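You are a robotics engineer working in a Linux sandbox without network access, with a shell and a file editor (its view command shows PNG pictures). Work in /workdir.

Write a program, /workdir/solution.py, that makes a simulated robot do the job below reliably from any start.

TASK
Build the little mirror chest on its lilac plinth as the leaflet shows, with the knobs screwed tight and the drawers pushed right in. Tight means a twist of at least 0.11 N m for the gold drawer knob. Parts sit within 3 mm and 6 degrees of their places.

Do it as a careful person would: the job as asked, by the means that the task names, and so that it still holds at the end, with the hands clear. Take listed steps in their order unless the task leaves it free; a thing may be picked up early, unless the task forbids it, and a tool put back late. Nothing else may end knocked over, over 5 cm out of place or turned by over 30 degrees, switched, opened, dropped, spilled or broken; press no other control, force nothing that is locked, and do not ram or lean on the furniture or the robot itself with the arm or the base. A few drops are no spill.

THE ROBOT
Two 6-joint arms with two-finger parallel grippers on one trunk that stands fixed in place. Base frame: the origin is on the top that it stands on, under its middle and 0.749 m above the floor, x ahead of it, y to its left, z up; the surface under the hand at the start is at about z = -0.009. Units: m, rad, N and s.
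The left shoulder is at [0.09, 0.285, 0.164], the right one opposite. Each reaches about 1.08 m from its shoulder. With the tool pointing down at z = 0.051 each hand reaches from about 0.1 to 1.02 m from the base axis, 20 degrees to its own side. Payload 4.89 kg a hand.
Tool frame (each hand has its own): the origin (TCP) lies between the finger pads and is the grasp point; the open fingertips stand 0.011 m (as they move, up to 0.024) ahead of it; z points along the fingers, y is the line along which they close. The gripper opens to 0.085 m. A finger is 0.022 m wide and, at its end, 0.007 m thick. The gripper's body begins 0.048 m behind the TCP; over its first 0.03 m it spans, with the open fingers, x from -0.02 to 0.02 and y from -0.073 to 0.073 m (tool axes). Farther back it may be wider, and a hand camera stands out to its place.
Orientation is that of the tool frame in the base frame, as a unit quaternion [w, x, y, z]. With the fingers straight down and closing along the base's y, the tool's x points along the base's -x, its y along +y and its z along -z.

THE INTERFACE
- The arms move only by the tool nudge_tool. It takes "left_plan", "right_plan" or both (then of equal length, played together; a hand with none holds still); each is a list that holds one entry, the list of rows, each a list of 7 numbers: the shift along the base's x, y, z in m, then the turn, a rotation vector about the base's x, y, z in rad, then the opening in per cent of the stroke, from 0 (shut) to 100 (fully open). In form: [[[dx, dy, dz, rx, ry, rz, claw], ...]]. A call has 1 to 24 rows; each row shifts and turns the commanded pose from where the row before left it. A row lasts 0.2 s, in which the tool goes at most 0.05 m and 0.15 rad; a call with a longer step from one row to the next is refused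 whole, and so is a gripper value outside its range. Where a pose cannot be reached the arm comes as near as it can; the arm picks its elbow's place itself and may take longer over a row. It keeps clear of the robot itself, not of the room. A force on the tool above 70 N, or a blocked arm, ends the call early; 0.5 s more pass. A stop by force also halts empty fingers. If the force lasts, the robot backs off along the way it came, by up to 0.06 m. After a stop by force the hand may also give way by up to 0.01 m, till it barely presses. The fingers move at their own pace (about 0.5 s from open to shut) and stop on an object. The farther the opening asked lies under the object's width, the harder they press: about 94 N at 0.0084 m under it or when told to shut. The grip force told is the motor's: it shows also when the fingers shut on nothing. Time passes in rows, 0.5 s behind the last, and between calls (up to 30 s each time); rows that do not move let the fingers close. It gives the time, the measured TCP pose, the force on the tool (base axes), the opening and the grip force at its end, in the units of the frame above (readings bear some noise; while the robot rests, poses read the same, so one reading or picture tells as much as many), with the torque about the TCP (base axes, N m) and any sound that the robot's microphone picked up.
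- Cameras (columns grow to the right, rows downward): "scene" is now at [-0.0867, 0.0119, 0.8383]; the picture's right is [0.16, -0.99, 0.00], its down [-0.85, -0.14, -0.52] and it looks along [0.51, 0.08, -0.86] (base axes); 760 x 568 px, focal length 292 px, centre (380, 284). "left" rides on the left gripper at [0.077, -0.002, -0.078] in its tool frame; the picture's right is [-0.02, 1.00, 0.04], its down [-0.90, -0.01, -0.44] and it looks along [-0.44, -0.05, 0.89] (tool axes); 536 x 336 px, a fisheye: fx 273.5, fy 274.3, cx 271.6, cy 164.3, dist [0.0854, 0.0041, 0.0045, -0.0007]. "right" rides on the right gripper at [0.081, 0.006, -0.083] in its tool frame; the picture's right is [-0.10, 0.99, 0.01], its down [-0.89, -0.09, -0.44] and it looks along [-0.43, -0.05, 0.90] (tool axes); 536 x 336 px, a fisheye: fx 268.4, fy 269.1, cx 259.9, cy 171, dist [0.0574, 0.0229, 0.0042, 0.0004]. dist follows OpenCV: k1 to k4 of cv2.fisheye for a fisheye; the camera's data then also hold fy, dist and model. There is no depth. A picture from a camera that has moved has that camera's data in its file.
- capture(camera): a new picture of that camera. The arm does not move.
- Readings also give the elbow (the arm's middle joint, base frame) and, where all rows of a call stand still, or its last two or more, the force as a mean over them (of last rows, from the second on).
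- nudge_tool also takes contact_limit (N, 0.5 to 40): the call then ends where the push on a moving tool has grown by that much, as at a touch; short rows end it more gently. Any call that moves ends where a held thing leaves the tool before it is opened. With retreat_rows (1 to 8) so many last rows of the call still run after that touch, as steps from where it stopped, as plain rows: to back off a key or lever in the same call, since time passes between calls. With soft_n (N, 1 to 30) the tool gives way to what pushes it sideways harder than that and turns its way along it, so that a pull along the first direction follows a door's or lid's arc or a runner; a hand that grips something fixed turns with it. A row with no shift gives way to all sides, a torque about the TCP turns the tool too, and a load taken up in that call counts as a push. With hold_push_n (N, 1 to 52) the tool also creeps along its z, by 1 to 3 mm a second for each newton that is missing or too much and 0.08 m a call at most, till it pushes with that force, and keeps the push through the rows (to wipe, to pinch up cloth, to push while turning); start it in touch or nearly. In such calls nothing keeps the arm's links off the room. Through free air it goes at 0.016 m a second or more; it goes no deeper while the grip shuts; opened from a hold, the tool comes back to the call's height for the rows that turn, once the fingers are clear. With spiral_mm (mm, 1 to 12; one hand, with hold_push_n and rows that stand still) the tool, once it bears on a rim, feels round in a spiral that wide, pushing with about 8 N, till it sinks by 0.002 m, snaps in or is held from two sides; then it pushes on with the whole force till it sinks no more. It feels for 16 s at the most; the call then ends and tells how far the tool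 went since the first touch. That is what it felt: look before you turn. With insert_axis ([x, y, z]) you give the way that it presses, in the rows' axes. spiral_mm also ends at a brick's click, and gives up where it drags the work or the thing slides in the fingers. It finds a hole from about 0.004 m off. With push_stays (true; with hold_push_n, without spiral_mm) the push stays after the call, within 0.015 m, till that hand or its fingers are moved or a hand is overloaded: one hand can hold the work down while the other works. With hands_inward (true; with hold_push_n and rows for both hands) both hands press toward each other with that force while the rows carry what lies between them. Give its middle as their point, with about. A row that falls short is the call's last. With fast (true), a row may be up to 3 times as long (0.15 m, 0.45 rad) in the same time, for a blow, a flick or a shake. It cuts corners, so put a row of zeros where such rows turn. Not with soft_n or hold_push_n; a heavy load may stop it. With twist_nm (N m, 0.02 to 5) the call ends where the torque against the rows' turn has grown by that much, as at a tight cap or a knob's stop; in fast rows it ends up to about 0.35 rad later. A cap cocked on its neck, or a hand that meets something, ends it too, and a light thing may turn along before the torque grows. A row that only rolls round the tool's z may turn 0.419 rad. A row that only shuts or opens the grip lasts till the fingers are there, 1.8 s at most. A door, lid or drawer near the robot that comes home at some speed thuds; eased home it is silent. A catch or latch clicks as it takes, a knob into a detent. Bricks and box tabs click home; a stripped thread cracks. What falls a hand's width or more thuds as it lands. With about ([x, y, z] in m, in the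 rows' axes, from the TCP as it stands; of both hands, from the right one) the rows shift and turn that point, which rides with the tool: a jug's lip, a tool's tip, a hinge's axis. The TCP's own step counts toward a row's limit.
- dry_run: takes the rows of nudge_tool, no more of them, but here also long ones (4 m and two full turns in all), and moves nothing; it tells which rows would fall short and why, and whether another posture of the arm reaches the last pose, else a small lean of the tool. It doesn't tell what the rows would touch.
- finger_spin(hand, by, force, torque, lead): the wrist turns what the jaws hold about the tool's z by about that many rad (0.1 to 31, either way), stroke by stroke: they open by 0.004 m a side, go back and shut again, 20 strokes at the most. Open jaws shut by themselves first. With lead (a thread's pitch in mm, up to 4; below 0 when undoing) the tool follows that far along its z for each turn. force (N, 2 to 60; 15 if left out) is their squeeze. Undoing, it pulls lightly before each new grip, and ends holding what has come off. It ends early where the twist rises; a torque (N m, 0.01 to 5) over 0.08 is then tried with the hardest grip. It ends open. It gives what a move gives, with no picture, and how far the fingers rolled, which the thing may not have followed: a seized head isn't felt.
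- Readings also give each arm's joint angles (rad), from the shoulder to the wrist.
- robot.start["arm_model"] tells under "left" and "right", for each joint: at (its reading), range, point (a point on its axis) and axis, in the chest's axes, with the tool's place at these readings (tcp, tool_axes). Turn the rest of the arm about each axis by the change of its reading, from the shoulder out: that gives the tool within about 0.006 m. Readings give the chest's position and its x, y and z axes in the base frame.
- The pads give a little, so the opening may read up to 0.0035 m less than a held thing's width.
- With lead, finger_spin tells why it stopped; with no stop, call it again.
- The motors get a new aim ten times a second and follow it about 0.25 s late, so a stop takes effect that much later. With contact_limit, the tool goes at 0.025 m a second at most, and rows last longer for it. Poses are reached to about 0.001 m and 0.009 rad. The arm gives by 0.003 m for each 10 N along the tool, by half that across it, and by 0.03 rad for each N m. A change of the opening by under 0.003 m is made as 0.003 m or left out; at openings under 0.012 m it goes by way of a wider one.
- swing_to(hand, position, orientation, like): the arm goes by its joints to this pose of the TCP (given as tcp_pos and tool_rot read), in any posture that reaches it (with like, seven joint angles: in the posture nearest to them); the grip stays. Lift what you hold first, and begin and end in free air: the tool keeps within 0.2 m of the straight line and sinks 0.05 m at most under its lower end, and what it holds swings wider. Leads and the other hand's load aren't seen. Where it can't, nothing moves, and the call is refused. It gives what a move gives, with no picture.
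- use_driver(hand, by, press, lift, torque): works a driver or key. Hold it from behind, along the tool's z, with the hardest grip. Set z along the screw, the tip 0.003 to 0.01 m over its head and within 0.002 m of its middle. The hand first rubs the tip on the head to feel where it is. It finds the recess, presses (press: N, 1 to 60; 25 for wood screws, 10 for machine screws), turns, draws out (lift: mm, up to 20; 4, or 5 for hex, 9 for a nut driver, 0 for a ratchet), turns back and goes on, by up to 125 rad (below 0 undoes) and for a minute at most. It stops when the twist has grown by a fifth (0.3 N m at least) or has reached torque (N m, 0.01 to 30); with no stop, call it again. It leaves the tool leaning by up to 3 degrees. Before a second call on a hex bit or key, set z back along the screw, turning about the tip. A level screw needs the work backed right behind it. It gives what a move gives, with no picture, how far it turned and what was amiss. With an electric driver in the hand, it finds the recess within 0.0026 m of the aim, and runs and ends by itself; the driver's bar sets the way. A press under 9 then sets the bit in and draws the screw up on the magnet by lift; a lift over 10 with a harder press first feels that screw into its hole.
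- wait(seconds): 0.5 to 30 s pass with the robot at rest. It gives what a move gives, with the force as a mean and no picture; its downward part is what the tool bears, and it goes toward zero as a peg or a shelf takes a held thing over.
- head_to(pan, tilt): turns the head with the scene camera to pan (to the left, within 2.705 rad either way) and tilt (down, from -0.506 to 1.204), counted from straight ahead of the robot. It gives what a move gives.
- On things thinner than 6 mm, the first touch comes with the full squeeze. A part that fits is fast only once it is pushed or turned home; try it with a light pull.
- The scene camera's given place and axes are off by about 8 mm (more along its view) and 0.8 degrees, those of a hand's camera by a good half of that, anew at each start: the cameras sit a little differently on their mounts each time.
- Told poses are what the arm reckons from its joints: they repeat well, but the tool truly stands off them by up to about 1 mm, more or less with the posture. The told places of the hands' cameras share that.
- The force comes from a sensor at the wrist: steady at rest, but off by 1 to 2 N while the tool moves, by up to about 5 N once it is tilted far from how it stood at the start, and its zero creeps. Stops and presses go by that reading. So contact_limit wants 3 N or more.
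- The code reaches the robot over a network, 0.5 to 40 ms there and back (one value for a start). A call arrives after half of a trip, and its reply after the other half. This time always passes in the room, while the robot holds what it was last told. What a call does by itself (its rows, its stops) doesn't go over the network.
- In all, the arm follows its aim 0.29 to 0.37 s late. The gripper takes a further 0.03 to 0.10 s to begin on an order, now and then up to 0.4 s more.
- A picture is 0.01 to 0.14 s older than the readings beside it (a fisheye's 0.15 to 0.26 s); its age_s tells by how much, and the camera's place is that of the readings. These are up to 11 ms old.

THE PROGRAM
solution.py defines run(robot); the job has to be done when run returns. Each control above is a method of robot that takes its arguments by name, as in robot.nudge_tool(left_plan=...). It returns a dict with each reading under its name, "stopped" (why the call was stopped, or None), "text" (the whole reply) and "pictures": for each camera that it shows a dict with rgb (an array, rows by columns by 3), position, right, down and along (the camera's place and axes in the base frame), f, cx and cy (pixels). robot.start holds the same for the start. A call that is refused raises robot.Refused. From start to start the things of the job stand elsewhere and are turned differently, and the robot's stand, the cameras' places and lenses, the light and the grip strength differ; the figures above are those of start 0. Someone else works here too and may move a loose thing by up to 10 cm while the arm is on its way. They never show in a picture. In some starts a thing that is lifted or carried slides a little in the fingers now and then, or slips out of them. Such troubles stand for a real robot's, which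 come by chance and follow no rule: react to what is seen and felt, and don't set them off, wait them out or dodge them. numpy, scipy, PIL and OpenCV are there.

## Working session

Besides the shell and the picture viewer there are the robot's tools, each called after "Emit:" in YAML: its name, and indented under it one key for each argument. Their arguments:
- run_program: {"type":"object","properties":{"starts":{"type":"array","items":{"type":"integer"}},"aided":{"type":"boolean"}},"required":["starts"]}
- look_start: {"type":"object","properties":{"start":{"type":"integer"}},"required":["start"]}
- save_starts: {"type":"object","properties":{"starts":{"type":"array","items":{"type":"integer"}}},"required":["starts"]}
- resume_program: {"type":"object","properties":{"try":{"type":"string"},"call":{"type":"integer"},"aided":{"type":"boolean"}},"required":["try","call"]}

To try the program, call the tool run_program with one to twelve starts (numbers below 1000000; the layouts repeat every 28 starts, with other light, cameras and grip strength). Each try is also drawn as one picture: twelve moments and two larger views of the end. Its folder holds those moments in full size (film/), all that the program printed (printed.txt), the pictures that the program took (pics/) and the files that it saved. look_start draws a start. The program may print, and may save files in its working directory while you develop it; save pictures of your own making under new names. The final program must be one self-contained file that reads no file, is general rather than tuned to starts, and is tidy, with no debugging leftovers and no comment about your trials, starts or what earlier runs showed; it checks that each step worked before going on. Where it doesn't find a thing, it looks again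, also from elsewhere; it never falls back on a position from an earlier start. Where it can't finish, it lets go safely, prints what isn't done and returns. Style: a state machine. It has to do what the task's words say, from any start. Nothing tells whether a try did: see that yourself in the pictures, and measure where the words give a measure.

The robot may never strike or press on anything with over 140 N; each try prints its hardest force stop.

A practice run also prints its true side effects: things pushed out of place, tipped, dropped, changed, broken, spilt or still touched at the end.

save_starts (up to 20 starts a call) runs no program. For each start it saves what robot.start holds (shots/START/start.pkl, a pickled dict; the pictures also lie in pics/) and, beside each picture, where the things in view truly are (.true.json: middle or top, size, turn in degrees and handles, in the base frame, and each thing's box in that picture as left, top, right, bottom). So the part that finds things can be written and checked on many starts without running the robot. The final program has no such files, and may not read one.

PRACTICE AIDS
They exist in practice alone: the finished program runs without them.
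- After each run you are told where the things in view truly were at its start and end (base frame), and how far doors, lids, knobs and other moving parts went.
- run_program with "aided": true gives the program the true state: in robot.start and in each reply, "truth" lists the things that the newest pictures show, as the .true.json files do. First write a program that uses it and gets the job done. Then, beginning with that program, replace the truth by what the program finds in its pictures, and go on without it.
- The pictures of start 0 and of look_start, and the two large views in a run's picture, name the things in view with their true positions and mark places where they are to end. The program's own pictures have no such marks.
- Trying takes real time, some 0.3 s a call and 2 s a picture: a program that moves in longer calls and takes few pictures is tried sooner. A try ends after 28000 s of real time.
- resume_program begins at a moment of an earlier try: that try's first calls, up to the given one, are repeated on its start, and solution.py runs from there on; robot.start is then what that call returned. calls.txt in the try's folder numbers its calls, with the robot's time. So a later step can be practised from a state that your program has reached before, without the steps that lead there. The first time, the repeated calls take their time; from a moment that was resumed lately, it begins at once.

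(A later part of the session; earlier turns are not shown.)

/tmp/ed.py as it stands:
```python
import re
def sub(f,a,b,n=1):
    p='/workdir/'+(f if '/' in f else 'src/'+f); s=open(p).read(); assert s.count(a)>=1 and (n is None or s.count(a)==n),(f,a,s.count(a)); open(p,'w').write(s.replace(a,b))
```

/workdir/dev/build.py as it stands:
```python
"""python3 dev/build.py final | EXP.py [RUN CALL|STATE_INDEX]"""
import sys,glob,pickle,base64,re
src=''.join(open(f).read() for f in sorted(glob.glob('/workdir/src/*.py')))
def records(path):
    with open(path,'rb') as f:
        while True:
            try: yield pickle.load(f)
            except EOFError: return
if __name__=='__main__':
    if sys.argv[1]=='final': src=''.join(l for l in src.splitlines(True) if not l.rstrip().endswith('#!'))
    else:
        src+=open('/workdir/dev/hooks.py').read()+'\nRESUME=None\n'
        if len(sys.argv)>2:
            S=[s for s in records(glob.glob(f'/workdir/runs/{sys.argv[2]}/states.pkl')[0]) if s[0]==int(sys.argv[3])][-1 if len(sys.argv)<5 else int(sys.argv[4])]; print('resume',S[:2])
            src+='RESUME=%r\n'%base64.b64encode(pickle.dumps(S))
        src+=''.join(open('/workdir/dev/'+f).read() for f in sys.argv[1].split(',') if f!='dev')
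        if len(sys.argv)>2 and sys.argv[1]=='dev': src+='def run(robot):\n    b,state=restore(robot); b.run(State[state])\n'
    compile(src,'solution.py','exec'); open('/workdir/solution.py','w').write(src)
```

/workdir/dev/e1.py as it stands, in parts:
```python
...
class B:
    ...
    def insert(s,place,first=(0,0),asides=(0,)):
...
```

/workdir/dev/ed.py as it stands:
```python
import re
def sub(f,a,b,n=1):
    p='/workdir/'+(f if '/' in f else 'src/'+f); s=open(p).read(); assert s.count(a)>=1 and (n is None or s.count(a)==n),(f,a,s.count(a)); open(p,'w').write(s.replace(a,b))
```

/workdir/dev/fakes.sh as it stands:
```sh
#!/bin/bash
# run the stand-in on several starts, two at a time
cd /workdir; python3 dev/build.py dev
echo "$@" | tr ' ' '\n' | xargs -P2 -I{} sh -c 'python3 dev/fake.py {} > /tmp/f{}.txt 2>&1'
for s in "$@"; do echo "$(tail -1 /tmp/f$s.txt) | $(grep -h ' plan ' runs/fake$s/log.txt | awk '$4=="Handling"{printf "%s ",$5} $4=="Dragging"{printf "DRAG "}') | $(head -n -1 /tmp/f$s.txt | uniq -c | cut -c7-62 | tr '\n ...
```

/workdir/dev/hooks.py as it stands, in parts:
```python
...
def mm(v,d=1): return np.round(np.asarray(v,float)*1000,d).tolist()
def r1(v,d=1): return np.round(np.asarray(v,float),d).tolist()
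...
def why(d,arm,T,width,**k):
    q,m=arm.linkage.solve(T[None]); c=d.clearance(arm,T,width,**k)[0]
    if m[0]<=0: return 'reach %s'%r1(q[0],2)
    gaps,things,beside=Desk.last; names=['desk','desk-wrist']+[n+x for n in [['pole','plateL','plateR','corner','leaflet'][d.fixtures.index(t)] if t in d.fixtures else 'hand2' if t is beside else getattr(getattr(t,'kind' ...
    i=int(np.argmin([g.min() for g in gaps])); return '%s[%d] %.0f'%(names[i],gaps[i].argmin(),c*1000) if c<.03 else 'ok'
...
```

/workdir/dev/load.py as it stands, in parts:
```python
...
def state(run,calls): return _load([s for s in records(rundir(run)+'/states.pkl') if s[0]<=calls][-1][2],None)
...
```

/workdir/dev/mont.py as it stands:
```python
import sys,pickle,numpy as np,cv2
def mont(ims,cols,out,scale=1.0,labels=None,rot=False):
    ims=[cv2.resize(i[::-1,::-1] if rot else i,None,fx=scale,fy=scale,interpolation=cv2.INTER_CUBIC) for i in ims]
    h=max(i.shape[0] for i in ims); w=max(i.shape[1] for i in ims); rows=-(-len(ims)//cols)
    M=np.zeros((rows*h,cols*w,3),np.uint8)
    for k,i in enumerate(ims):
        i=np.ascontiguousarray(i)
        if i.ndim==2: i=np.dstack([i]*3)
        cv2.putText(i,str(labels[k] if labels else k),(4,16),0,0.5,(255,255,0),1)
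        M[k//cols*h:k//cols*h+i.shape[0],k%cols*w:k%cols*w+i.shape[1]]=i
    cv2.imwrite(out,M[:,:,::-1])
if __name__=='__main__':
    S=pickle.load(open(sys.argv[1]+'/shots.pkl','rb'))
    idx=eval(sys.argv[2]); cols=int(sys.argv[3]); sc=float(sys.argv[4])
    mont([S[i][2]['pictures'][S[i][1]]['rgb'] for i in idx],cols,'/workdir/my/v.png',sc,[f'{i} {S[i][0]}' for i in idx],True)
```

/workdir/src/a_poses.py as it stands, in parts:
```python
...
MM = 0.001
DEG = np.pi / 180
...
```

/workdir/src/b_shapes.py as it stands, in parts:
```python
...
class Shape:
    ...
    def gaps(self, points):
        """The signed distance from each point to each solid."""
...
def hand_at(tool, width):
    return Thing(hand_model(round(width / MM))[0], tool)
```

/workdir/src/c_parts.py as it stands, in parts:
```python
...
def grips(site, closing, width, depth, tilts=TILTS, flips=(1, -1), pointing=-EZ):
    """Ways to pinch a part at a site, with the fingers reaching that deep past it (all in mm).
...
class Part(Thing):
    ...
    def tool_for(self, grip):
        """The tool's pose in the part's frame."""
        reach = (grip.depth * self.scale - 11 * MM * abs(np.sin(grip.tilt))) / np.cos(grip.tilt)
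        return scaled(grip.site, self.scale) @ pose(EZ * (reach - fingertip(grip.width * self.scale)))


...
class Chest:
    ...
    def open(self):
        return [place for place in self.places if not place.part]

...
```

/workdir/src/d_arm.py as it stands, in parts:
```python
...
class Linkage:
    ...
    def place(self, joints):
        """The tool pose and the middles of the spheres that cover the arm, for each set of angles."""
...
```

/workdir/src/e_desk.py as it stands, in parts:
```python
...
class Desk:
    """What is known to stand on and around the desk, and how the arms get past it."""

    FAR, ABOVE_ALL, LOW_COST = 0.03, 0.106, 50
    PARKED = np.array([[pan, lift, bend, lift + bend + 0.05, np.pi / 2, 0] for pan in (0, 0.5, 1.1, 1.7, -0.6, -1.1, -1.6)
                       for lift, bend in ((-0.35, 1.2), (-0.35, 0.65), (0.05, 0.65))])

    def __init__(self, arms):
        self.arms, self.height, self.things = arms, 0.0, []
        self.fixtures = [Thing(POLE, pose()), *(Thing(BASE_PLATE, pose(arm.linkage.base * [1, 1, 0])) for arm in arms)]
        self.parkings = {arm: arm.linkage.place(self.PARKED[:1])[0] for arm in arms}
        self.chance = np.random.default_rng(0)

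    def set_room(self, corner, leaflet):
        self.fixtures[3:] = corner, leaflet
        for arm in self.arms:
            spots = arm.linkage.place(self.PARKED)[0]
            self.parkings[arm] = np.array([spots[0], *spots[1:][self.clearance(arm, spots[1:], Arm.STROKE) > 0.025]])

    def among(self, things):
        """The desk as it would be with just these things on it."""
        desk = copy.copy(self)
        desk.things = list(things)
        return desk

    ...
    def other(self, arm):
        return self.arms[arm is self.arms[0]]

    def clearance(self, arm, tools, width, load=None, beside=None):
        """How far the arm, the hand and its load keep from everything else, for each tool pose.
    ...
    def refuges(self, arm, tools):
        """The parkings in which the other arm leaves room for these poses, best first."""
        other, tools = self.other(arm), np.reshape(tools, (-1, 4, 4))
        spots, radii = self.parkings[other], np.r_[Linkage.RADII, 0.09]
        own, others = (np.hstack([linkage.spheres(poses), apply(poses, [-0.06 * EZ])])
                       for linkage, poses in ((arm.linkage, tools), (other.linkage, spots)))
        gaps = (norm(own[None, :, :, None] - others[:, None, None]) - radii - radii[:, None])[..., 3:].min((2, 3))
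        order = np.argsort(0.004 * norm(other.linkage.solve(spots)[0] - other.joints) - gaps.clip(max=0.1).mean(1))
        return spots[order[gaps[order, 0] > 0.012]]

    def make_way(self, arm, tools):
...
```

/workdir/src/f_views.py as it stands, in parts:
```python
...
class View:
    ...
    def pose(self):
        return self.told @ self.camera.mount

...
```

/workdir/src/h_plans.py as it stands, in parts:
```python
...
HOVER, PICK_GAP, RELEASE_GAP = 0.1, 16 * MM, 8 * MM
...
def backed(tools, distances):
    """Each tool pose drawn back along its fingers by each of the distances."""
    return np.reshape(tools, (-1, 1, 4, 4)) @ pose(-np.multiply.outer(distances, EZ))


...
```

```bash
cd /workdir && cat > /tmp/a.py <<'E'
import sys; sys.path.insert(0,'/workdir/dev')
from load import *
b=state('fake22',9999); d=b.desk; L,R=d.arms
part=[p for p in b.lookout.loose if p.kind.name=='short wall'][0]
Q=np.array([[pan,lift,bend,lift+bend+p,np.pi/2,roll] for pan in np.arange(1,2.9,.15) for lift in (-.1,.05,.2) for bend in (.47,.65,1.2) for p in (0.05,-.5) for roll in (0,1.57,-1.57)])
spots=L.linkage.place(Q)[0]; c=d.clearance(L,spots,.085); ok=c>.02; print(ok.sum())
e=d.among([])
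for g in [part.kind.grips[k] for k in (0,1,2,3,4,5)]:
    t=part.pose@part.tool_for(g); w=g.width+PICK_GAP
    r=np.array([e.clearance(R,backed(t,(0,.05,HOVER))[0],w,beside=hand_at(s,.085)).min() for s in spots[ok]])
    print(round(g.tilt/DEG),mm(d.clearance(R,backed(t,(0,.05,HOVER))[0],w)))
    for k in np.argsort(-r)[:3]: print('   ',mm(r[k]),r1(Q[ok][k],2),mm(c[ok][k]),[why(e,R,u,w,beside=hand_at(spots[ok][k],.085)) for u in backed(t,(0,.05,HOVER))[0]])
print(L.linkage.shoulder,L.linkage.elbow,L.linkage.offset,L.linkage.upper,L.linkage.lower,L.linkage.wrist,L.linkage.hand)
E
python3 /tmp/a.py
```

```text
81
0 [-2.9, -1.6, 4.5]
    -2.9 [1.6, 0.05, 0.47, 0.02, 1.57, 0.0] 22.9 ['hand-other[27] -3', 'hand-other[27] -2', 'hand-other[27] 5']
    -2.9 [1.6, 0.05, 0.47, 0.02, 1.57, 1.57] 22.9 ['hand-other[27] -3', 'hand-other[27] -2', 'hand-other[27] 5']
    -2.9 [1.6, 0.05, 0.47, 0.02, 1.57, -1.57] 22.9 ['hand-other[27] -3', 'hand-other[27] -2', 'hand-other[27] 5']
0 [-1.2, 3.3, 10.2]
    -1.2 [1.6, 0.05, 0.47, 0.02, 1.57, 0.0] 22.9 ['hand-other[59] -1', 'hand-other[60] 3', 'hand-other[60] 10']
    -1.2 [1.6, 0.05, 0.47, 0.02, 1.57, 1.57] 22.9 ['hand-other[59] -1', 'hand-other[60] 3', 'hand-other[60] 10']
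    -1.2 [1.6, 0.05, 0.47, 0.02, 1.57, -1.57] 22.9 ['hand-other[59] -1', 'hand-other[60] 3', 'hand-other[60] 10']
15 [-9.5, -13.8, -14.6]
    -14.6 [1.6, 0.05, 0.47, 0.02, 1.57, 0.0] 22.9 ['hand-other[27] -10', 'hand-other[27] -14', 'hand-other[27] -15']
    -14.6 [1.6, 0.05, 0.47, 0.02, 1.57, 1.57] 22.9 ['hand-other[27] -10', 'hand-other[27] -14', 'hand-other[27] -15']
    -14.6 [1.6, 0.05, 0.47, 0.02, 1.57, -1.57] 22.9 ['hand-other[27] -10', 'hand-other[27] -14', 'hand-other[27] -15']
15 [-13.1, -15.2, -7.7]
    -15.2 [1.6, 0.05, 0.47, 0.02, 1.57, 0.0] 22.9 ['hand-other[59] -13', 'hand-other[59] -15', 'hand-other[60] -8']
    -15.2 [1.6, 0.05, 0.47, 0.02, 1.57, 1.57] 22.9 ['hand-other[59] -13', 'hand-other[59] -15', 'hand-other[60] -8']
    -15.2 [1.6, 0.05, 0.47, 0.02, 1.57, -1.57] 22.9 ['hand-other[59] -13', 'hand-other[59] -15', 'hand-other[60] -8']
-15 [5.3, 16.2, 30.0]
    5.3 [1.6, 0.05, 0.47, 0.02, 1.57, 0.0] 22.9 ['hand-other[27] 5', 'hand-other[27] 6', 'hand-other[27] 15']
    5.3 [1.6, 0.05, 0.47, 0.02, 1.57, 1.57] 22.9 ['hand-other[27] 5', 'hand-other[27] 6', 'hand-other[27] 15']
    5.3 [1.6, 0.05, 0.47, 0.02, 1.57, -1.57] 22.9 ['hand-other[27] 5', 'hand-other[27] 6', 'hand-other[27] 15']
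-15 [7.8, 20.7, 30.0]
    10.5 [1.75, 0.05, 0.47, 0.02, 1.57, 1.57] 22.2 ['hand-other[60] 11', 'hand-other[60] 21', 'ok']
    10.5 [1.75, 0.05, 0.47, 0.02, 1.57, 0.0] 22.2 ['hand-other[60] 11', 'hand-other[60] 21', 'ok']
    10.5 [1.75, 0.05, 0.47, 0.02, 1.57, -1.57] 22.2 ['hand-other[60] 11', 'hand-other[60] 21', 'ok']
0.13800425999999996 0.007015759999999977 0.13399368 0.42507119915496694 0.39201941796123363 0.10001622999999998 0.24207074999999997
```

```bash
cd /workdir && cat > /tmp/a.py <<'E'
import sys; sys.path.insert(0,'/workdir/dev')
from ed import sub
sub('e_desk.py','''    PARKED = np.array([[pan, lift, bend, lift + bend + 0.05, np.pi / 2, 0] for pan in (0, 0.5, 1.1, 1.7, -0.6, -1.1, -1.6)
                       for lift, bend in ((-0.35, 1.2), (-0.35, 0.65), (0.05, 0.65))])
''','''    POSTURES = ((-0.35, 1.2, 0.9), (-0.35, 0.65, 0.35), (0.05, 0.65, 0.75), (0.03, 0.47, -0.1))
    PARKED = np.array([[pan, *posture, np.pi / 2, 0]
                       for posture in POSTURES for pan in (0, 0.5, 1.1, 1.65, -0.6, -1.1, -1.6)])
''')
sub('e_desk.py','''Arm.STROKE) > 0.025]])''','''Arm.STROKE) > 0.012]])''')
sub('e_desk.py','''        return spots[order[gaps[order, 0] > 0.012]]
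''','''        clearance = functools.partial(self.among([]).clearance, arm, tools[0], 0.03)
        return [spots[k] for k in order if gaps[k, 0] > 0.012
                or gaps[k, 0] > -0.03 and clearance(beside=hand_at(spots[k], other.width)) > 5 * MM]
''')
E
python3 /tmp/a.py; dev/fakes.sh 22 12
```

```text
start 22 t 864 calls 555 pics 118 cpu 45 | drawer rail DRAG drawer knob knob knob  | 1 The chest is built.;
start 12 t 774 calls 505 pics 111 cpu 62 | DRAG drawer drawer  | 1 The chest is built.;
```

```bash
cd /workdir && (dev/fakes.sh 0 1 2 3 4 5 6 7 8 9 10 13 14 15 16 17 18 19 20 21 23 24 25 26 27 39 > /tmp/fk.txt 2>&1 &) ; sleep 3
```

```text
(no output)
```

Emit:
run_program:
  starts: [23,4,13]

```text
start 23: the program ran to its end; ended at 1944 s after 1101 calls; force stops 0; side effects: none; picture: runs/024_start23/film.png
truly, at the start (base frame, m): lilac chest plinth middle [0.295, 0.048, 0.005], turned -19.0 degrees; short chest wall middle [0.313, 0.401, 0.029], turned 97.0 degrees; short chest wall middle [0.319, 0.349, 0.029], turned 97.0 degrees; short chest wall middle [0.326, 0.297, 0.029], turned 97.0 degrees; short chest wall middle [0.333, 0.245, 0.029], turned 97.0 degrees; long chest wall middle [0.399, 0.333, 0.029], turned 97.0 degrees; lilac chest top middle [0.562, 0.259, 0.01], turned 71.0 degrees; floral chest drawer middle [0.344, -0.111, 0.035], turned 34.0 degrees; floral chest drawer middle [0.366, -0.272, 0.035], turned 66.0 degrees; floral chest drawer middle [0.233, -0.327, 0.035], turned 140.0 degrees; grooved mirror post middle [0.423, -0.114, 0.045], turned 112.0 degrees; grooved mirror post middle [0.465, -0.297, 0.045], turned 100.0 degrees; acrylic mirror pane middle [0.444, -0.206, 0.036], turned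 103.0 degrees; lilac heart rail middle [0.429, 0.011, 0.017], turned -102.0 degrees; gold drawer knob middle [0.325, -0.179, 0.006], turned -101.0 degrees; gold drawer knob middle [0.206, -0.193, 0.006], turned -89.0 degrees
truly, at the end (base frame, m): lilac chest plinth middle [0.235, 0.111, 0.005], turned 2.0 degrees; short chest wall middle [0.323, 0.11, 0.033], turned 2.0 degrees; short chest wall middle [0.264, 0.107, 0.033], turned -178.0 degrees; short chest wall middle [0.205, 0.105, 0.033], turned -178.0 degrees; short chest wall middle [0.146, 0.103, 0.033], turned -178.0 degrees; lilac chest top middle [0.234, 0.111, 0.068], turned 2.0 degrees; floral chest drawer middle [0.235, 0.105, 0.034], turned 2.0 degrees; floral chest drawer middle [0.176, 0.103, 0.034], turned 2.0 degrees; floral chest drawer middle [0.294, 0.108, 0.034], turned 2.0 degrees; grooved mirror post middle [0.286, 0.132, 0.112], turned -178.0 degrees; grooved mirror post middle [0.181, 0.128, 0.112], turned 2.0 degrees; acrylic mirror pane middle [0.234, 0.13, 0.114], turned 2.0 degrees; lilac heart rail middle [0.234, 0.13, 0.168], turned -178.0 degrees; gold drawer knob middle [0.295, 0.069, 0.034], turned 2.0 degrees; gold drawer knob middle [0.236, 0.066, 0.034], turned 2.0 degrees; gold drawer knob middle [0.177, 0.064, 0.034], turned 2.0 degrees
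Not done: a long wall does not sit in its place; a pane does not sit in its place.

start 4: the program ran to its end; ended at 1893 s after 1071 calls; force stops 0; side effects: none; picture: runs/024_start4/film.png
truly, at the start (base frame, m): lilac chest plinth middle [0.312, 0.055, 0.006], turned 2.0 degrees; short chest wall middle [0.273, 0.39, 0.03], turned 65.0 degrees; short chest wall middle [0.25, 0.343, 0.03], turned 65.0 degrees; short chest wall middle [0.227, 0.295, 0.03], turned 65.0 degrees; short chest wall middle [0.205, 0.247, 0.03], turned 65.0 degrees; long chest wall middle [0.309, 0.285, 0.03], turned 65.0 degrees; lilac chest top middle [0.564, 0.354, 0.011], turned 172.0 degrees; floral chest drawer middle [0.362, -0.038, 0.036], turned -115.0 degrees; floral chest drawer middle [0.212, -0.244, 0.036], turned -108.0 degrees; floral chest drawer middle [0.271, -0.379, 0.036], turned -68.0 degrees; grooved mirror post middle [0.392, -0.226, 0.046], turned -172.0 degrees; grooved mirror post middle [0.395, -0.416, 0.046], turned 91.0 degrees; acrylic mirror pane middle [0.393, -0.321, 0.037], turned 91.0 degrees; lilac heart rail middle [0.165, -0.07, 0.018], turned -115.0 degrees; gold drawer knob middle [0.263, -0.069, 0.007], turned -76.0 degrees; gold drawer knob middle [0.293, -0.309, 0.007], turned 49.0 degrees
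truly, at the end (base frame, m): lilac chest plinth middle [0.32, 0.094, 0.006], turned 10.0 degrees; short chest wall middle [0.409, 0.104, 0.034], turned 10.0 degrees; short chest wall middle [0.35, 0.094, 0.034], turned 10.0 degrees; short chest wall middle [0.292, 0.084, 0.034], turned 10.0 degrees; short chest wall middle [0.233, 0.073, 0.034], turned 10.0 degrees; lilac chest top middle [0.32, 0.094, 0.069], turned 10.0 degrees; floral chest drawer middle [0.321, 0.087, 0.034], turned 9.0 degrees; floral chest drawer middle [0.262, 0.077, 0.034], turned 10.0 degrees; floral chest drawer middle [0.38, 0.098, 0.034], turned 9.0 degrees; grooved mirror post middle [0.265, 0.103, 0.113], turned 10.0 degrees; grooved mirror post middle [0.369, 0.121, 0.113], turned -170.0 degrees; acrylic mirror pane middle [0.317, 0.112, 0.115], turned 10.0 degrees; lilac heart rail middle [0.317, 0.112, 0.169], turned -170.0 degrees; gold drawer knob middle [0.269, 0.039, 0.034], turned -170.0 degrees; gold drawer knob middle [0.386, 0.059, 0.034], turned 9.0 degrees; gold drawer knob middle [0.328, 0.049, 0.034], turned 9.0 degrees
DELIVER: the short wall has shifted too far in the fingers
DELIVER: the short wall has shifted too far in the fingers
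DELIVER: the pane has shifted too far in the fingers
Not done: a long wall does not sit in its place; a pane does not sit in its place.

start 13: the program ran to its end; ended at 2253 s after 1320 calls; force stops 0; side effects: none; picture: runs/024_start13/film.png
truly, at the start (base frame, m): lilac chest plinth middle [0.392, 0.03, 0.006], turned -68.0 degrees; short chest wall middle [0.332, 0.431, 0.03], turned 85.0 degrees; short chest wall middle [0.328, 0.378, 0.03], turned 85.0 degrees; short chest wall middle [0.324, 0.326, 0.03], turned -95.0 degrees; short chest wall middle [0.319, 0.273, 0.03], turned 85.0 degrees; long chest wall middle [0.403, 0.346, 0.03], turned 85.0 degrees; lilac chest top middle [0.575, 0.384, 0.011], turned -31.0 degrees; floral chest drawer middle [0.34, -0.146, 0.037], turned -105.0 degrees; floral chest drawer middle [0.32, -0.242, 0.037], turned -151.0 degrees; floral chest drawer middle [0.267, -0.383, 0.037], turned 80.0 degrees; grooved mirror post middle [0.403, -0.171, 0.046], turned -3.0 degrees; grooved mirror post middle [0.416, -0.359, 0.046], turned 4.0 degrees; acrylic mirror pane middle [0.409, -0.265, 0.037], turned 94.0 degrees; lilac heart rail middle [0.144, 0.21, 0.019], turned 42.0 degrees; gold drawer knob middle [0.224, -0.048, 0.007], turned -29.0 degrees; gold drawer knob middle [0.181, -0.24, 0.007], turned -117.0 degrees
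truly, at the end (base frame, m): lilac chest plinth middle [0.408, 0.031, 0.006], turned -73.0 degrees; short chest wall middle [0.43, -0.055, 0.034], turned 107.0 degrees; lilac chest top middle [0.409, 0.031, 0.07], turned -73.0 degrees; floral chest drawer middle [0.386, 0.086, 0.035], turned -73.0 degrees; floral chest drawer middle [0.402, 0.029, 0.035], turned -74.0 degrees; floral chest drawer middle [0.42, -0.027, 0.035], turned -73.0 degrees; grooved mirror post middle [0.411, 0.087, 0.114], turned -73.0 degrees; grooved mirror post middle [0.443, -0.013, 0.114], turned 106.0 degrees; acrylic mirror pane middle [0.427, 0.037, 0.115], turned 107.0 degrees; lilac heart rail middle [0.427, 0.037, 0.169], turned 107.0 degrees; gold drawer knob middle [0.364, 0.018, 0.035], turned 106.0 degrees; gold drawer knob middle [0.348, 0.075, 0.035], turned 107.0 degrees; gold drawer knob middle [0.383, -0.038, 0.035], turned -73.0 degrees
DELIVER: the pane does not go into its place
DELIVER: the pane does not go into its place
Not done: a long wall does not sit in its place; a knob is not tight; a knob is not tight; a knob is not tight; a pane does not sit in its place.
```

View /workdir/runs/024_start23/film.png

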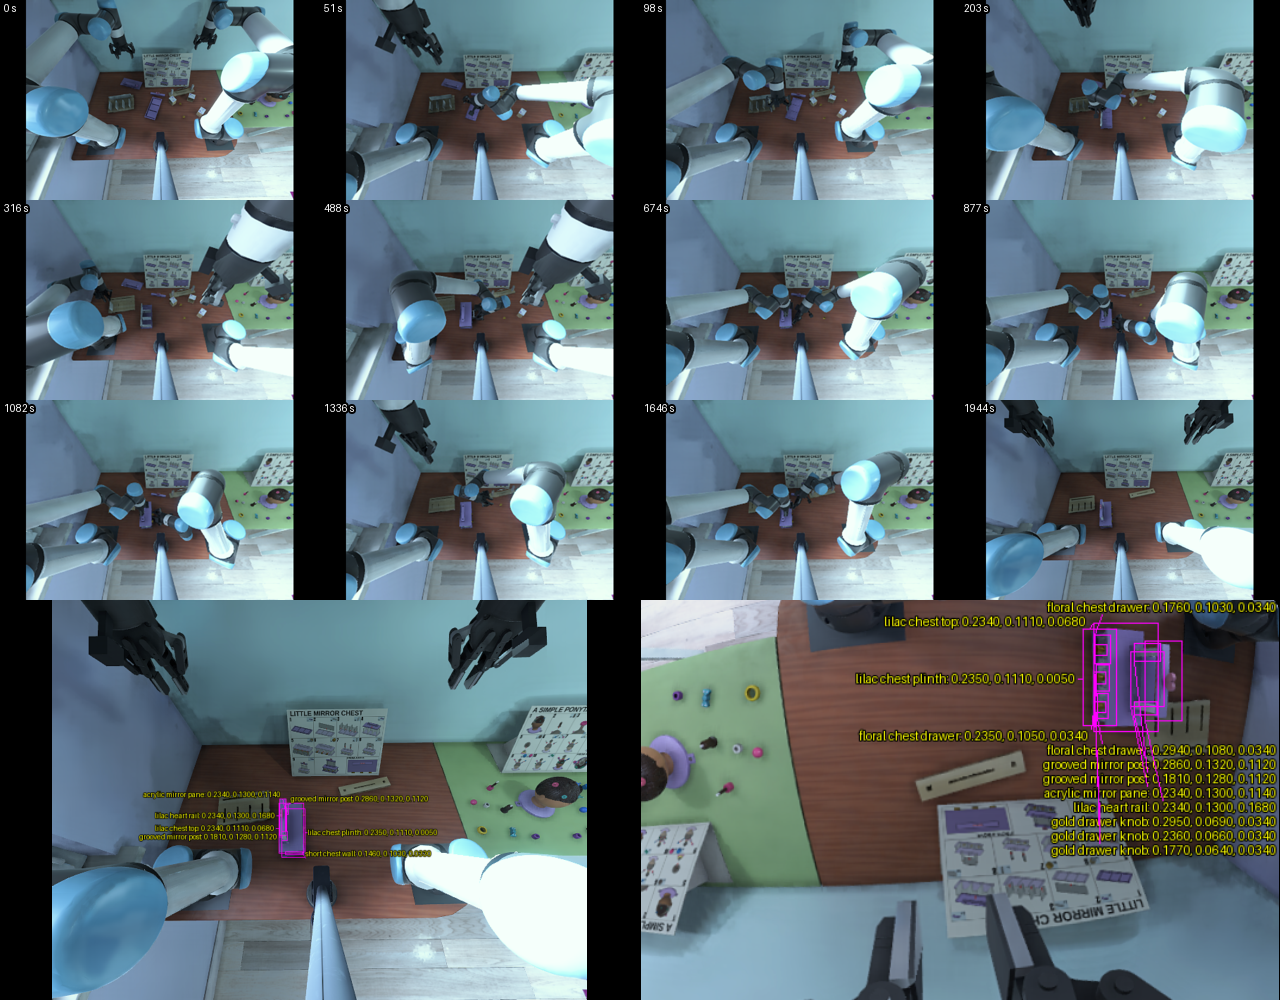

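```bash
cd /workdir; cat /tmp/fk.txt | cut -c1-170; ls runs/024_start23 runs/024_start23/film; awk '/Seating top/{f=1} f' runs/024_start23/log.txt | grep -v "== \|TOUCH" | head -130 | cut -c1-150
```

```text
start 0 t 777 calls 518 pics 114 cpu 35 | DRAG drawer knob rail  | 1 The chest is built.;
start 1 t 730 calls 482 pics 108 cpu 30 | rail  | 1 The chest is built.;
start 2 t 738 calls 487 pics 110 cpu 61 | DRAG knob  | 1 The chest is built.;
start 3 t 779 calls 494 pics 110 cpu 53 | drawer DRAG  | 1 The chest is built.;
start 4 t 739 calls 491 pics 110 cpu 79 | DRAG knob  | 1 The chest is built.;
start 5 t 783 calls 509 pics 112 cpu 99 | knob knob DRAG  | 1 The chest is built.;
start 6 t 792 calls 503 pics 110 cpu 38 | drawer knob  | 1 The chest is built.;
start 7 t 759 calls 511 pics 114 cpu 61 | DRAG drawer drawer knob  | 1 The chest is built.;
start 8 t 742 calls 486 pics 110 cpu 42 | DRAG drawer  | 1 The chest is built.;
start 9 t 742 calls 490 pics 110 cpu 40 | DRAG drawer  | 1 The chest is built.;
start 10 t 835 calls 545 pics 117 cpu 87 | drawer DRAG drawer drawer drawer rail  | 1 The chest is built.;
start 13 t 724 calls 475 pics 108 cpu 32 | drawer  | 1 The chest is built.;
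start 14 t 854 calls 549 pics 118 cpu 42 | drawer rail DRAG knob drawer knob  | 1 The chest is built.;
start 15 t 717 calls 483 pics 110 cpu 48 | DRAG knob  | 1 The chest is built.;
start 16 t 718 calls 477 pics 108 cpu 31 | DRAG  | 1 The chest is built.;
start 17 t 729 calls 474 pics 108 cpu 32 | DRAG  | 1 The chest is built.;
start 18 t 784 calls 507 pics 112 cpu 33 | DRAG rail drawer  | 1 The chest is built.;
start 19 t 863 calls 540 pics 116 cpu 84 | drawer knob DRAG knob rail  | 1 The chest is built.;
start 20 t 762 calls 507 pics 112 cpu 55 | knob DRAG drawer  | 1 The chest is built.;
start 21 t 769 calls 498 pics 109 cpu 74 | drawer DRAG  | 1 The chest is built.;
start 23 t 720 calls 483 pics 110 cpu 38 | DRAG drawer  | 1 The chest is built.;
start 24 t 754 calls 487 pics 109 cpu 63 | DRAG rail  | 1 The chest is built.;
start 25 t 722 calls 471 pics 106 cpu 44 | DRAG  | 1 The chest is built.;
start 26 t 758 calls 495 pics 110 cpu 52 | knob rail  | 1 FETCH: the right arm has no clear way;1 The chest is built.;
start 27 t 753 calls 491 pics 110 cpu 41 | DRAG drawer  | 1 The chest is built.;
start 39 t 743 calls 491 pics 110 cpu 49 | knob DRAG  | 1 The chest is built.;
runs/024_start23:
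calls.txt
film
film.png
log.txt
pics
printed.txt
shots.pkl
solution.py
states.pkl

runs/024_start23/film:
00_0s.png
01_51s.png
02_98s.png
03_203s.png
04_316s.png
05_488s.png
06_674s.png
07_877s.png
08_1082s.png
09_1336s.png
10_1646s.png
11_1944s.png
  343 #225 plan Seating top left 3.67 tilt 0.0
  350 #228   part top 0.95 342 0.95 [-0.2, -0.0, 0.2, -0.1, 0.1, 0.0]
  358 #233   grip 22.4 22.6 [0.0, 0.2, 1.2]
  364 #237   load 0.91 [-0.4, 0.1, -0.4, 0.1, 0.1, 0.2]
  364 #237   chest 0.79 [0.5, 0.0, 0.2, -0.0, -0.0, 0.1]
  367 #240   load 0.88 [-0.6, -0.2, -0.1, -0.0, 0.0, 0.0]
  367 #240   chest 0.75 [-0.4, 0.2, 0.5, -0.0, 0.0, -0.1]
  369 #243   load 0.91 [0.5, 0.0, -0.1, 0.0, 0.1, -0.0]
  369 #243   chest 0.75 [-0.0, 0.0, 0.6, -0.0, 0.0, -0.0]
  369 #243   host [-0.0, 0.1, 0.0, -0.0, 0.0, -0.2]
  369 #243   host [-0.1, -0.0, 0.0, -0.0, 0.0, 0.2]
  369 #243   host [-0.1, -0.1, -0.0, -0.0, -0.0, 0.2]
  369 #243   host [0.3, -0.1, 0.0, -0.0, 0.0, 0.1]
  369 #243   host [0.1, 0.0, 0.0, -0.0, 0.0, 0.0]
  376 #249   load 0.92 [-0.1, 0.1, -0.0, -0.1, -0.1, -0.0]
  376 #249   chest 0.76 [0.0, -0.1, 0.5, -0.0, 0.0, 0.0]
  380 #252   lined up 3 [0.0, 0.0] [[0.1, 0.4, 0.1], [0.1, 0.5, -1.6]]
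  382 #254   pushed [-0.1, 0.3, 0.3, -0.2, 0.1, -0.1] [0.6, 0.8, 3.8]
  393 #264   chest 0.75 [0.1, -0.1, -0.0, -0.0, -0.0, -0.1]
  393 #264   seated? top 3 0.89 0.2 0.6 [0.0, -0.0, 0.2, -0.3, -0.1, 0.1]
  393 #264 plan Sliding drawer left 3.33 tilt 45.0
  400 #267   part drawer 0.77 328 0.75 [-0.7, -0.1, 0.3, -0.1, 0.1, 0.5]
  409 #272   grip 50.8 50.7 [-2.3, -0.6, 1.3]
  416 #276   load 0.75 [0.3, 0.1, 0.3, 0.2, -0.2, -0.1]
  416 #276   chest 0.86 [-0.1, 0.5, 0.1, -0.0, -0.0, 0.1]
  416 #276   host [-0.0, 0.0, 0.0, -0.0, -0.0, 0.0]
  416 #276   host [0.0, -0.0, -0.0, 0.0, 0.0, -0.0]
  420 #280   load 0.76 [-0.2, 0.2, -0.2, 0.0, 0.2, 0.0]
  420 #280   chest 0.85 [0.0, -0.1, 0.2, -0.1, -0.0, -0.1]
  421 #281   lined up 1 [0.0, 2.0] [[0.0, -0.2, 0.1], [0.1, 0.0, 0.2]]
  425 #283   pushed [-0.4, 1.6, 58.2, -0.4, -0.2, 0.3] [1.6, -0.8, -2.7]
  426 #285   chest 0.82 [0.2, -0.3, 0.3, -0.0, -0.0, 0.0]
  432 #287   pushed [-0.8, 1.7, 27.4, -0.4, -0.2, 0.3] [1.4, -1.2, -3.5]
  435 #291   chest 0.86 [-0.2, 0.2, 0.2, -0.0, -0.0, 0.0]
  435 #291   seated? drawer 1 0.84 0.9 27.8 [-0.9, -0.1, 27.7, -0.1, -0.2, 0.0]
  435 #291 plan Pushing drawer left 1.74 tilt 45.0
  439 #294   chest 0.85 [-0.1, -0.1, 0.2, -0.0, -0.0, -0.0]
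  447 #300   chest 0.85 [-0.2, 0.7, 0.2, -0.1, -0.0, -0.5]
  447 #300   seated? drawer 1 0.82 0.4 0.1 [-0.4, -0.1, 0.0, 0.0, -0.1, 0.0]
  447 #300 plan Sliding drawer left 3.53 tilt 45.0
  453 #303   part drawer 0.75 328 0.73 [-0.7, 0.9, 0.3, 0.1, 0.1, 0.1]
  465 #311   grip 50.8 50.7 [-1.6, -0.2, 4.3]
  473 #315   load 0.76 [0.1, 0.1, 0.3, 0.1, -0.4, -0.1]
  473 #315   chest 0.85 [0.2, -0.2, 0.1, -0.1, -0.0, 0.1]
  473 #315   host [0.0, 0.0, 0.0, -0.0, -0.0, 0.0]
  473 #315   host [0.0, 0.0, -0.0, -0.0, -0.0, -0.0]
  476 #319   load 0.78 [-0.0, 0.2, 0.1, 0.0, 0.0, -0.1]
  476 #319   chest 0.8 [0.0, -0.1, 0.2, -0.1, -0.0, -0.0]
  477 #320   lined up 1 [0.0, 2.0] [[-0.0, 0.1, -0.3], [-0.4, 0.0, 0.2]]
  482 #322   pushed [1.0, 1.8, 58.0, 0.4, -0.7, -0.0] [0.9, -0.2, -3.5]
  483 #324   chest 0.81 [0.1, 0.4, 0.4, -0.1, -0.0, -0.0]
  488 #326   pushed [1.3, 1.9, 28.0, 0.4, -0.6, -0.0] [1.3, -0.8, -3.5]
  492 #330   chest 0.83 [-0.2, 0.2, 0.1, -0.1, -0.0, 0.1]
  492 #330   seated? drawer 1 0.86 0.8 27.9 [0.8, 0.1, 27.9, -0.0, -0.2, -0.1]
  492 #330 plan Pushing drawer left 1.73 tilt 45.0
  495 #333   chest 0.76 [0.2, -0.2, 0.5, -0.1, -0.0, -0.0]
  504 #340   chest 0.81 [-0.0, 0.9, 0.3, -0.1, -0.0, 0.4]
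  504 #340   seated? drawer 1 0.65 0.9 0.3 [0.5, 0.4, 0.1, 0.8, 0.4, -0.6]
  504 #340 plan Handling drawer left 3.26 tilt 0.0
  513 #344   part drawer 0.8 315 0.76 [-0.3, 0.6, 0.3, 0.1, 0.1, 0.3]
  522 #349   grip 50.4 50.7 [0.5, -0.1, 0.3]
  538 #356   set down [-0.2, -0.3, 1.0, -0.2, 0.1, 0.1]
  542 #360   part drawer 0.76 319 0.72 [0.4, -0.5, 0.3, 0.1, -0.1, -0.1]
  542 #360 plan Sliding drawer left 3.57 tilt 45.0
  546 #363   part drawer 0.76 328 0.73 [-0.5, -0.3, 0.2, 0.0, 0.0, -0.2]
  555 #369   grip 50.8 50.7 [1.6, 1.6, -0.5]
  563 #373   load 0.75 [0.8, 0.1, -0.5, 0.1, -0.2, -0.1]
  563 #373   chest 0.82 [-0.2, 0.1, 0.0, -0.1, -0.0, 0.1]
  563 #373   host [0.0, 0.0, 0.0, 0.0, 0.0, -0.0]
  563 #373   host [-0.0, 0.0, 0.0, 0.0, 0.0, -0.0]
  565 #376   load 0.75 [-0.1, 0.0, -0.3, -0.0, 0.0, -0.0]
  565 #376   chest 0.77 [0.0, -0.1, 0.1, -0.1, -0.0, -0.0]
  567 #377   lined up 1 [0.0, 2.0] [[-0.2, -0.1, 0.3], [-0.0, -0.1, 0.4]]
  571 #379   pushed [-0.2, 2.1, 58.1, -0.4, -0.1, 0.1] [1.1, -1.2, -3.2]
  572 #381   chest 0.75 [0.2, 0.3, 0.1, -0.1, -0.0, -0.1]
  577 #383   pushed [-1.1, 1.7, 27.6, -0.5, 0.1, 0.0] [1.4, -0.5, -3.6]
  581 #387   chest 0.78 [-0.4, -0.2, 0.0, -0.1, -0.0, 0.0]
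  581 #387   seated? drawer 1 0.84 0.8 27.3 [-0.8, 0.1, 27.3, -0.1, -0.0, 0.0]
  581 #387 plan Pushing drawer left 1.78 tilt 45.0
  584 #390   chest 0.75 [0.2, 0.1, 0.1, -0.1, -0.0, 0.0]
  593 #396   chest 0.8 [0.1, 0.5, 0.1, -0.1, -0.0, 0.4]
  593 #396   seated? drawer 1 0.82 0.8 -0.1 [-0.8, 0.0, -0.2, 0.0, -0.2, -0.0]
  593 #396 plan Screwing knob right 4.84 tilt 55.0
  606 #401   part knob 0.67 88 0.67 [0.2, 0.0, -0.0, -0.0, 0.0, 0.0]
  615 #407   grip 19.2 19.7 [1.9, -0.5, -3.2]
  623 #411   load 0.74 [-2.4, 0.0, 2.3, -0.1, 0.2, -0.1]
  623 #411   chest 0.8 [0.6, 0.3, -0.0, -0.0, 0.0, -0.1]
  623 #411   host [0.0, -0.0, -0.0, 0.0, 0.0, 0.0]
  623 #411   strokes [70.0, -60.0, 10.0]
  631 #415   pressing [-4.1, 2.1, 28.0] [-0.5, 0.8, 0.6, -0.0, -0.2, -0.2]
  635 #418   load 0.83 [-0.9, 0.0, -0.9, 0.0, -0.0, 0.1]
  635 #418   chest 0.77 [0.0, 0.1, 0.0, -0.0, 0.0, -0.1]
  635 #418   host [-0.0, -0.0, -0.0, 0.0, -0.0, 0.0]
  644 #423    feel 2 [-0.1, 0.4, 8.3] [0.1, 0.1, 0.2]
  645 #424    feel 2 [-0.0, 0.4, 7.2] [-0.1, 0.2, 0.2]
  647 #425    feel 2 [0.0, 0.4, 6.1] [-0.1, 0.4, -0.2]
  648 #426    feel 2 [-0.0, 0.5, 5.2] [0.3, 0.4, 0.0]
  649 #427    feel 2 [0.1, 0.4, 4.2] [-0.5, 0.3, 0.1]
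  651 #428    feel 2 [0.2, 0.2, 3.2] [-0.2, -0.0, 0.6]
  652 #429    feel 2 [0.4, 0.4, 2.4] [0.1, 0.1, 0.4]
  653 #430    feel 2 [0.4, 0.3, 1.2] [-0.4, -0.1, 0.1]
  654 #431    feel 2 [0.4, 0.2, 0.6] [-0.3, -0.1, 1.1]
  661 #435    feel 1 [0.1, 0.1, 12.8] [-0.6, 3.0, 0.5]
  663 #436    feel 1 [0.2, -0.0, 12.8] [-1.0, 6.7, 1.2]
  675 #443    stroke False 1.0 [-0.43, 2.7, 0.69, -0.01, -0.1, 0.09]
  684 #447    stroke False 1.0 [-0.1, 0.2, -0.0, 0.0, 0.01, 0.02]
  693 #451    stroke False 1.0 [0.47, 2.6, 0.72, 0.01, 0.01, -0.03]
  703 #456    stroke False 1.0 [0.71, 2.5, -0.18, -0.0, 0.04, -0.02]
  714 #462    stroke False 1.0 [-0.3, 0.1, -0.11, 0.04, 0.0, 0.03]
  725 #468    stroke False 1.0 [0.1, -0.1, 0.1, 0.07, 0.04, -0.05]
  734 #472    stroke False 1.0 [0.68, 2.2, 0.52, 0.07, 0.07, -0.09]
  746 #478    stroke False 1.0 [-0.21, 0.2, 0.19, 0.04, -0.01, 0.03]
  755 #482    stroke False 1.0 [-0.1, 0.5, 0.1, 0.05, -0.05, 0.03]
  763 #486    stroke False 1.0 [-0.02, 1.0, 0.5, 0.07, -0.0, 0.02]
  772 #490    stroke False 1.0 [-0.2, 3.1, -0.01, 0.12, -0.03, 0.04]
  782 #495    stroke False 1.0 [-0.1, -0.1, -0.0, 0.0, -0.0, 0.0]
  792 #499    stroke False 1.0 [0.57, 2.8, 0.82, 0.01, -0.07, 0.05]
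  800 #503    stroke False 1.0 [-0.2, 1.0, -0.11, 0.02, 0.03, -0.0]
  812 #509    stroke False 1.0 [0.1, 0.2, 0.0, -0.04, -0.01, 0.04]
  823 #515    stroke False 1.0 [0.19, 0.0, 0.21, 0.0, -0.02, 0.01]
  833 #520    stroke False 1.0 [0.29, 0.0, 0.21, 0.02, -0.0, -0.0]
  844 #526    stroke False 1.0 [-0.2, -0.0, -0.11, 0.02, -0.01, 0.01]
  853 #530    stroke False 1.0 [0.69, 2.8, 0.12, -0.03, 0.01, 0.0]
  864 #536    stroke False 1.0 [0.11, 0.2, -0.3, -0.02, 0.06, -0.03]
  874 #540    stroke False 1.0 [0.32, 2.8, -0.59, -0.07, 0.07, -0.0]
  882 #544    stroke False 1.0 [0.2, 0.7, 0.01, 0.06, -0.0, -0.01]
  891 #548    stroke False 1.0 [0.19, 2.7, 0.21, 0.14, 0.01, -0.03]
  900 #552    stroke False 1.0 [-0.2, 0.5, -0.11, -0.03, 0.0, 0.04]
  911 #558    stroke False 1.0 [0.3, 0.0, -0.09, 0.02, 0.01, -0.02]
  920 #562    stroke False 1.0 [-0.04, 2.4, 1.2, 0.15, -0.06, -0.01]
```

```bash
cd /workdir && cat > dev/knobs.py <<'E'
import sys,re,ast,glob
for run in sys.argv[1:]:
  for d in sorted(glob.glob(f'/workdir/runs/{run}')):
    print('---',d.split('/')[-1]); on=False; last=None
    for l in open(d+'/log.txt'):
        w=l.split()
        if w[2]=='plan': on=w[3]=='Screwing'
        if not on or w[2] in('==','chest','host','part'): continue
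        L=[ast.literal_eval(x) for x in re.findall(r'\[[-0-9., e]*\]',l)]
        key=w[2]+(w[3] if w[2]=='feel' else '')
        if key!=last: print(('\n' if w[2] in('plan','stroke') else ' | ')+(w[1]+' ' if w[2] in('plan','stroke') else '')+key,end=' ')
        last=key
        if w[2]=='feel': k=int(w[3]); print('%.1f:%.1f'%(L[0][k],L[1][k]),end=' ')
        elif w[2]=='stroke': print(('S' if w[3]=='True' else '')+'%d'%round(100*L[0][5]),end=' ')
        elif w[2]=='load': print(w[3],L[0][0],L[0][2],end=' ')
        elif w[2] in('grip','seated?'): print(*w[3:5],end=' ')
        elif w[2]=='pressing': print(L[0][2],end=' ')
        else: print(' '.join(w[3:])[:90],end=' ')
    print()
E
python3 dev/knobs.py '024_*'
```

```text
--- 024_start13

#415 plan Screwing knob right 3.39 tilt 55.0  | grip 19.6 19.8  | load 0.71 -0.3 -0.3  | strokes [80.0, -40.0, 40.0]  | pressing 28.4  | load 0.78 -1.1 0.7  | feel2 7.9:-0.2 7.3:-0.3 5.8:-0.4 5.4:-0.1 4.2:0.0 3.4:1.6 3.2:3.0 3.0:6.6  | feel1 0.3:2.3 0.1:5.5 
#462 stroke 7 4 -5 10 -3 1 5 -3 -4 3 3 5 1 6 5 6 2 -3 -6 -3 -8 -2 -1 0 3 9 6 10  | feel2 3.1:-0.6 2.4:1.5 0.4:0.4 0.4:0.5 -0.7:0.0 -1.7:0.7  | seated? knob 1 
#594 plan Screwing knob right 3.78 tilt 55.0  | grip 19.6 19.8  | load 0.78 -0.1 -0.0  | strokes [80.0, -10.0, 70.0]  | pressing 27.0  | load 0.76 1.5 1.2  | feel2 8.9:-0.1 7.8:-0.1 6.4:-0.1 6.0:2.6 6.3:6.1  | feel1 -1.1:-0.2 -1.8:0.3 -3.5:0.2  | feel2 7.8:-0.6 6.9:-0.3 6.0:-0.4 4.6:-0.3 3.8:0.6 3.7:2.8 3.0:7.3  | feel1 -0.2:0.8 -0.6:2.1 -0.7:2.8  | feel2 8.8:0.5 7.5:0.9 6.8:1.0 5.8:0.3 4.6:1.0 3.6:0.9 2.9:0.7 2.7:4.2 2.5:8.0  | feel1 0.7:2.1 0.7:4.2 
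#677 stroke 1 5 2 0 1 1 -4 -3 4 3 3 6 -2 -1 0 5 3 0 4 6 -4 -3 5 6 -1 1 -5 0  | feel2 3.3:-0.1 2.5:0.8 1.5:0.3 -0.1:0.6 -0.8:1.1 -2.2:0.2  | seated? knob 1 
#804 plan Screwing knob right 4.28 tilt 55.0  | grip 19.6 19.8  | load 0.7 0.3 1.7  | strokes [80.0, -10.0, 70.0]  | pressing 27.3  | load 0.62 -0.4 1.6  | feel2 8.7:0.4 7.8:0.3 6.9:0.1 5.6:0.5 4.7:0.7 3.5:0.2 2.9:2.4 2.8:4.6 1.3:4.8  | feel1 0.0:-0.0 -0.6:4.3 
#849 stroke 3 17 10 12 -1 14 0 1 7 1 4 0 2 4 1 4 -1 7 5 4 0 -8 2 3 0 -1 11 5  | feel2 3.8:-0.1 2.7:-0.5 1.7:2.1 1.1:4.0  | seated? knob 1 
--- 024_start23

#396 plan Screwing knob right 4.84 tilt 55.0  | grip 19.2 19.7  | load 0.74 -2.4 2.3  | strokes [70.0, -60.0, 10.0]  | pressing 28.0  | load 0.83 -0.9 -0.9  | feel2 8.3:0.2 7.2:0.2 6.1:-0.2 5.2:0.0 4.2:0.1 3.2:0.6 2.4:0.4 1.2:0.1 0.6:1.1  | feel1 0.1:3.0 -0.0:6.7 
#443 stroke 9 2 -3 -2 3 -5 -9 3 3 2 4 0 5 0 4 1 0 1 0 -3 0 -1 -3 4 -2 -1 1 6 -1 34 33  | feel2 2.7:-0.3 1.5:-0.3 0.8:-0.3 -0.2:-0.3 -1.4:-0.3 -2.3:-0.2  | seated? knob 1 
#597 plan Screwing knob right 3.81 tilt 55.0  | grip 19.6 19.7  | load 0.63 -0.1 0.9  | strokes [80.0, -70.0, 10.0]  | pressing 27.6  | load 0.73 -0.8 -0.7  | feel2 8.5:0.1 7.4:-0.1 6.5:-0.3 5.3:-0.5 5.0:0.7 3.8:0.7 3.6:2.4 3.3:5.5  | feel1 -0.1:3.6 
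#642 stroke 4 1 0 1 1 4 -4 5 -2 -1 0 0 0 0 -1 3 -1 1 -2 -2 2 0 1 0 -1 35 24  | feel2 2.9:0.3 1.8:0.4 1.1:0.5 0.1:0.6 -1.3:0.7 -1.5:3.4  | seated? knob 1 
#766 plan Screwing knob right 3.84 tilt 55.0  | grip 19.2 19.7  | load 0.71 -1.0 1.8  | strokes [80.0, -70.0, 10.0]  | pressing 27.6  | load 0.71 -0.2 0.6  | feel2 9.9:0.1 8.2:-0.0 7.4:-0.3 6.2:-0.0 5.3:-0.5 4.7:1.0 4.4:2.4 4.3:6.1  | feel1 -0.7:2.6 -0.8:4.2 
#813 stroke -1 0 10 2 3 -7 1 6 2 1 2 -2 2 1 -2 2 2 2 4 1 -2 6 -2 -3 1 45 37  | feel2 3.9:2.2 3.7:2.5 1.8:-0.2 0.8:0.0 -0.4:0.0 -1.2:0.1  | seated? knob 1 
--- 024_start4

#444 plan Screwing knob right 3.58 tilt 55.0  | grip 19.2 19.9  | load 0.69 1.1 -2.8  | strokes [80.0, -70.0, 10.0]  | pressing 26.9  | load 0.63 0.3 0.2  | feel2 9.1:2.4 8.7:3.3 8.4:5.5  | feel1 -0.2:2.2 -0.4:6.8 
#486 stroke -5 3 5 1 -4 1 3 -3 1 -1 2 1 5 2 1 -2 3 4 6 4 0 8 0 19 15 9 16 24  | feel2 3.4:0.9 3.1:3.0 2.5:6.5  | seated? knob 1 
#614 plan Screwing knob right 3.66 tilt 55.0  | grip 19.2 19.9  | load 0.68 -0.2 1.2  | strokes [80.0, -70.0, 10.0]  | pressing 27.5  | load 0.73 -0.2 0.4  | feel2 9.2:-0.4 8.1:-0.2 6.7:-0.6 5.9:-0.1 4.9:-0.3 3.5:-0.8 2.6:-0.4 2.3:2.0 1.8:5.2  | feel1 -0.8:1.0 -0.8:3.3 
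#659 stroke 10 0 -3 -3 6 4 2 3 -1 8 -3 1 -5 0 0 3 2 -4 -2 -1 -2 -3 6 23 24  | feel2 3.0:0.0 2.1:0.1 1.3:1.0 1.1:2.7 0.5:5.8  | seated? knob 1 
#779 plan Screwing knob right 4.17 tilt 55.0  | grip 19.2 19.9  | load 0.75 0.5 -1.6  | strokes [70.0, -40.0, 30.0]  | pressing 26.7  | load 0.72 -0.1 -0.1  | feel2 8.3:0.7 7.5:1.4 7.2:1.8 6.7:5.0  | feel1 0.4:2.5 0.3:5.4 
#823 stroke 0 2 -6 -4 -2 1 -1 6 -6 -1 1 6 5 8 10 4 -2 -7 2 -4 2 -4 -1 3 2 1 22 2 17 29  | feel2 3.5:2.1 3.3:5.4  | seated? knob 1 
```

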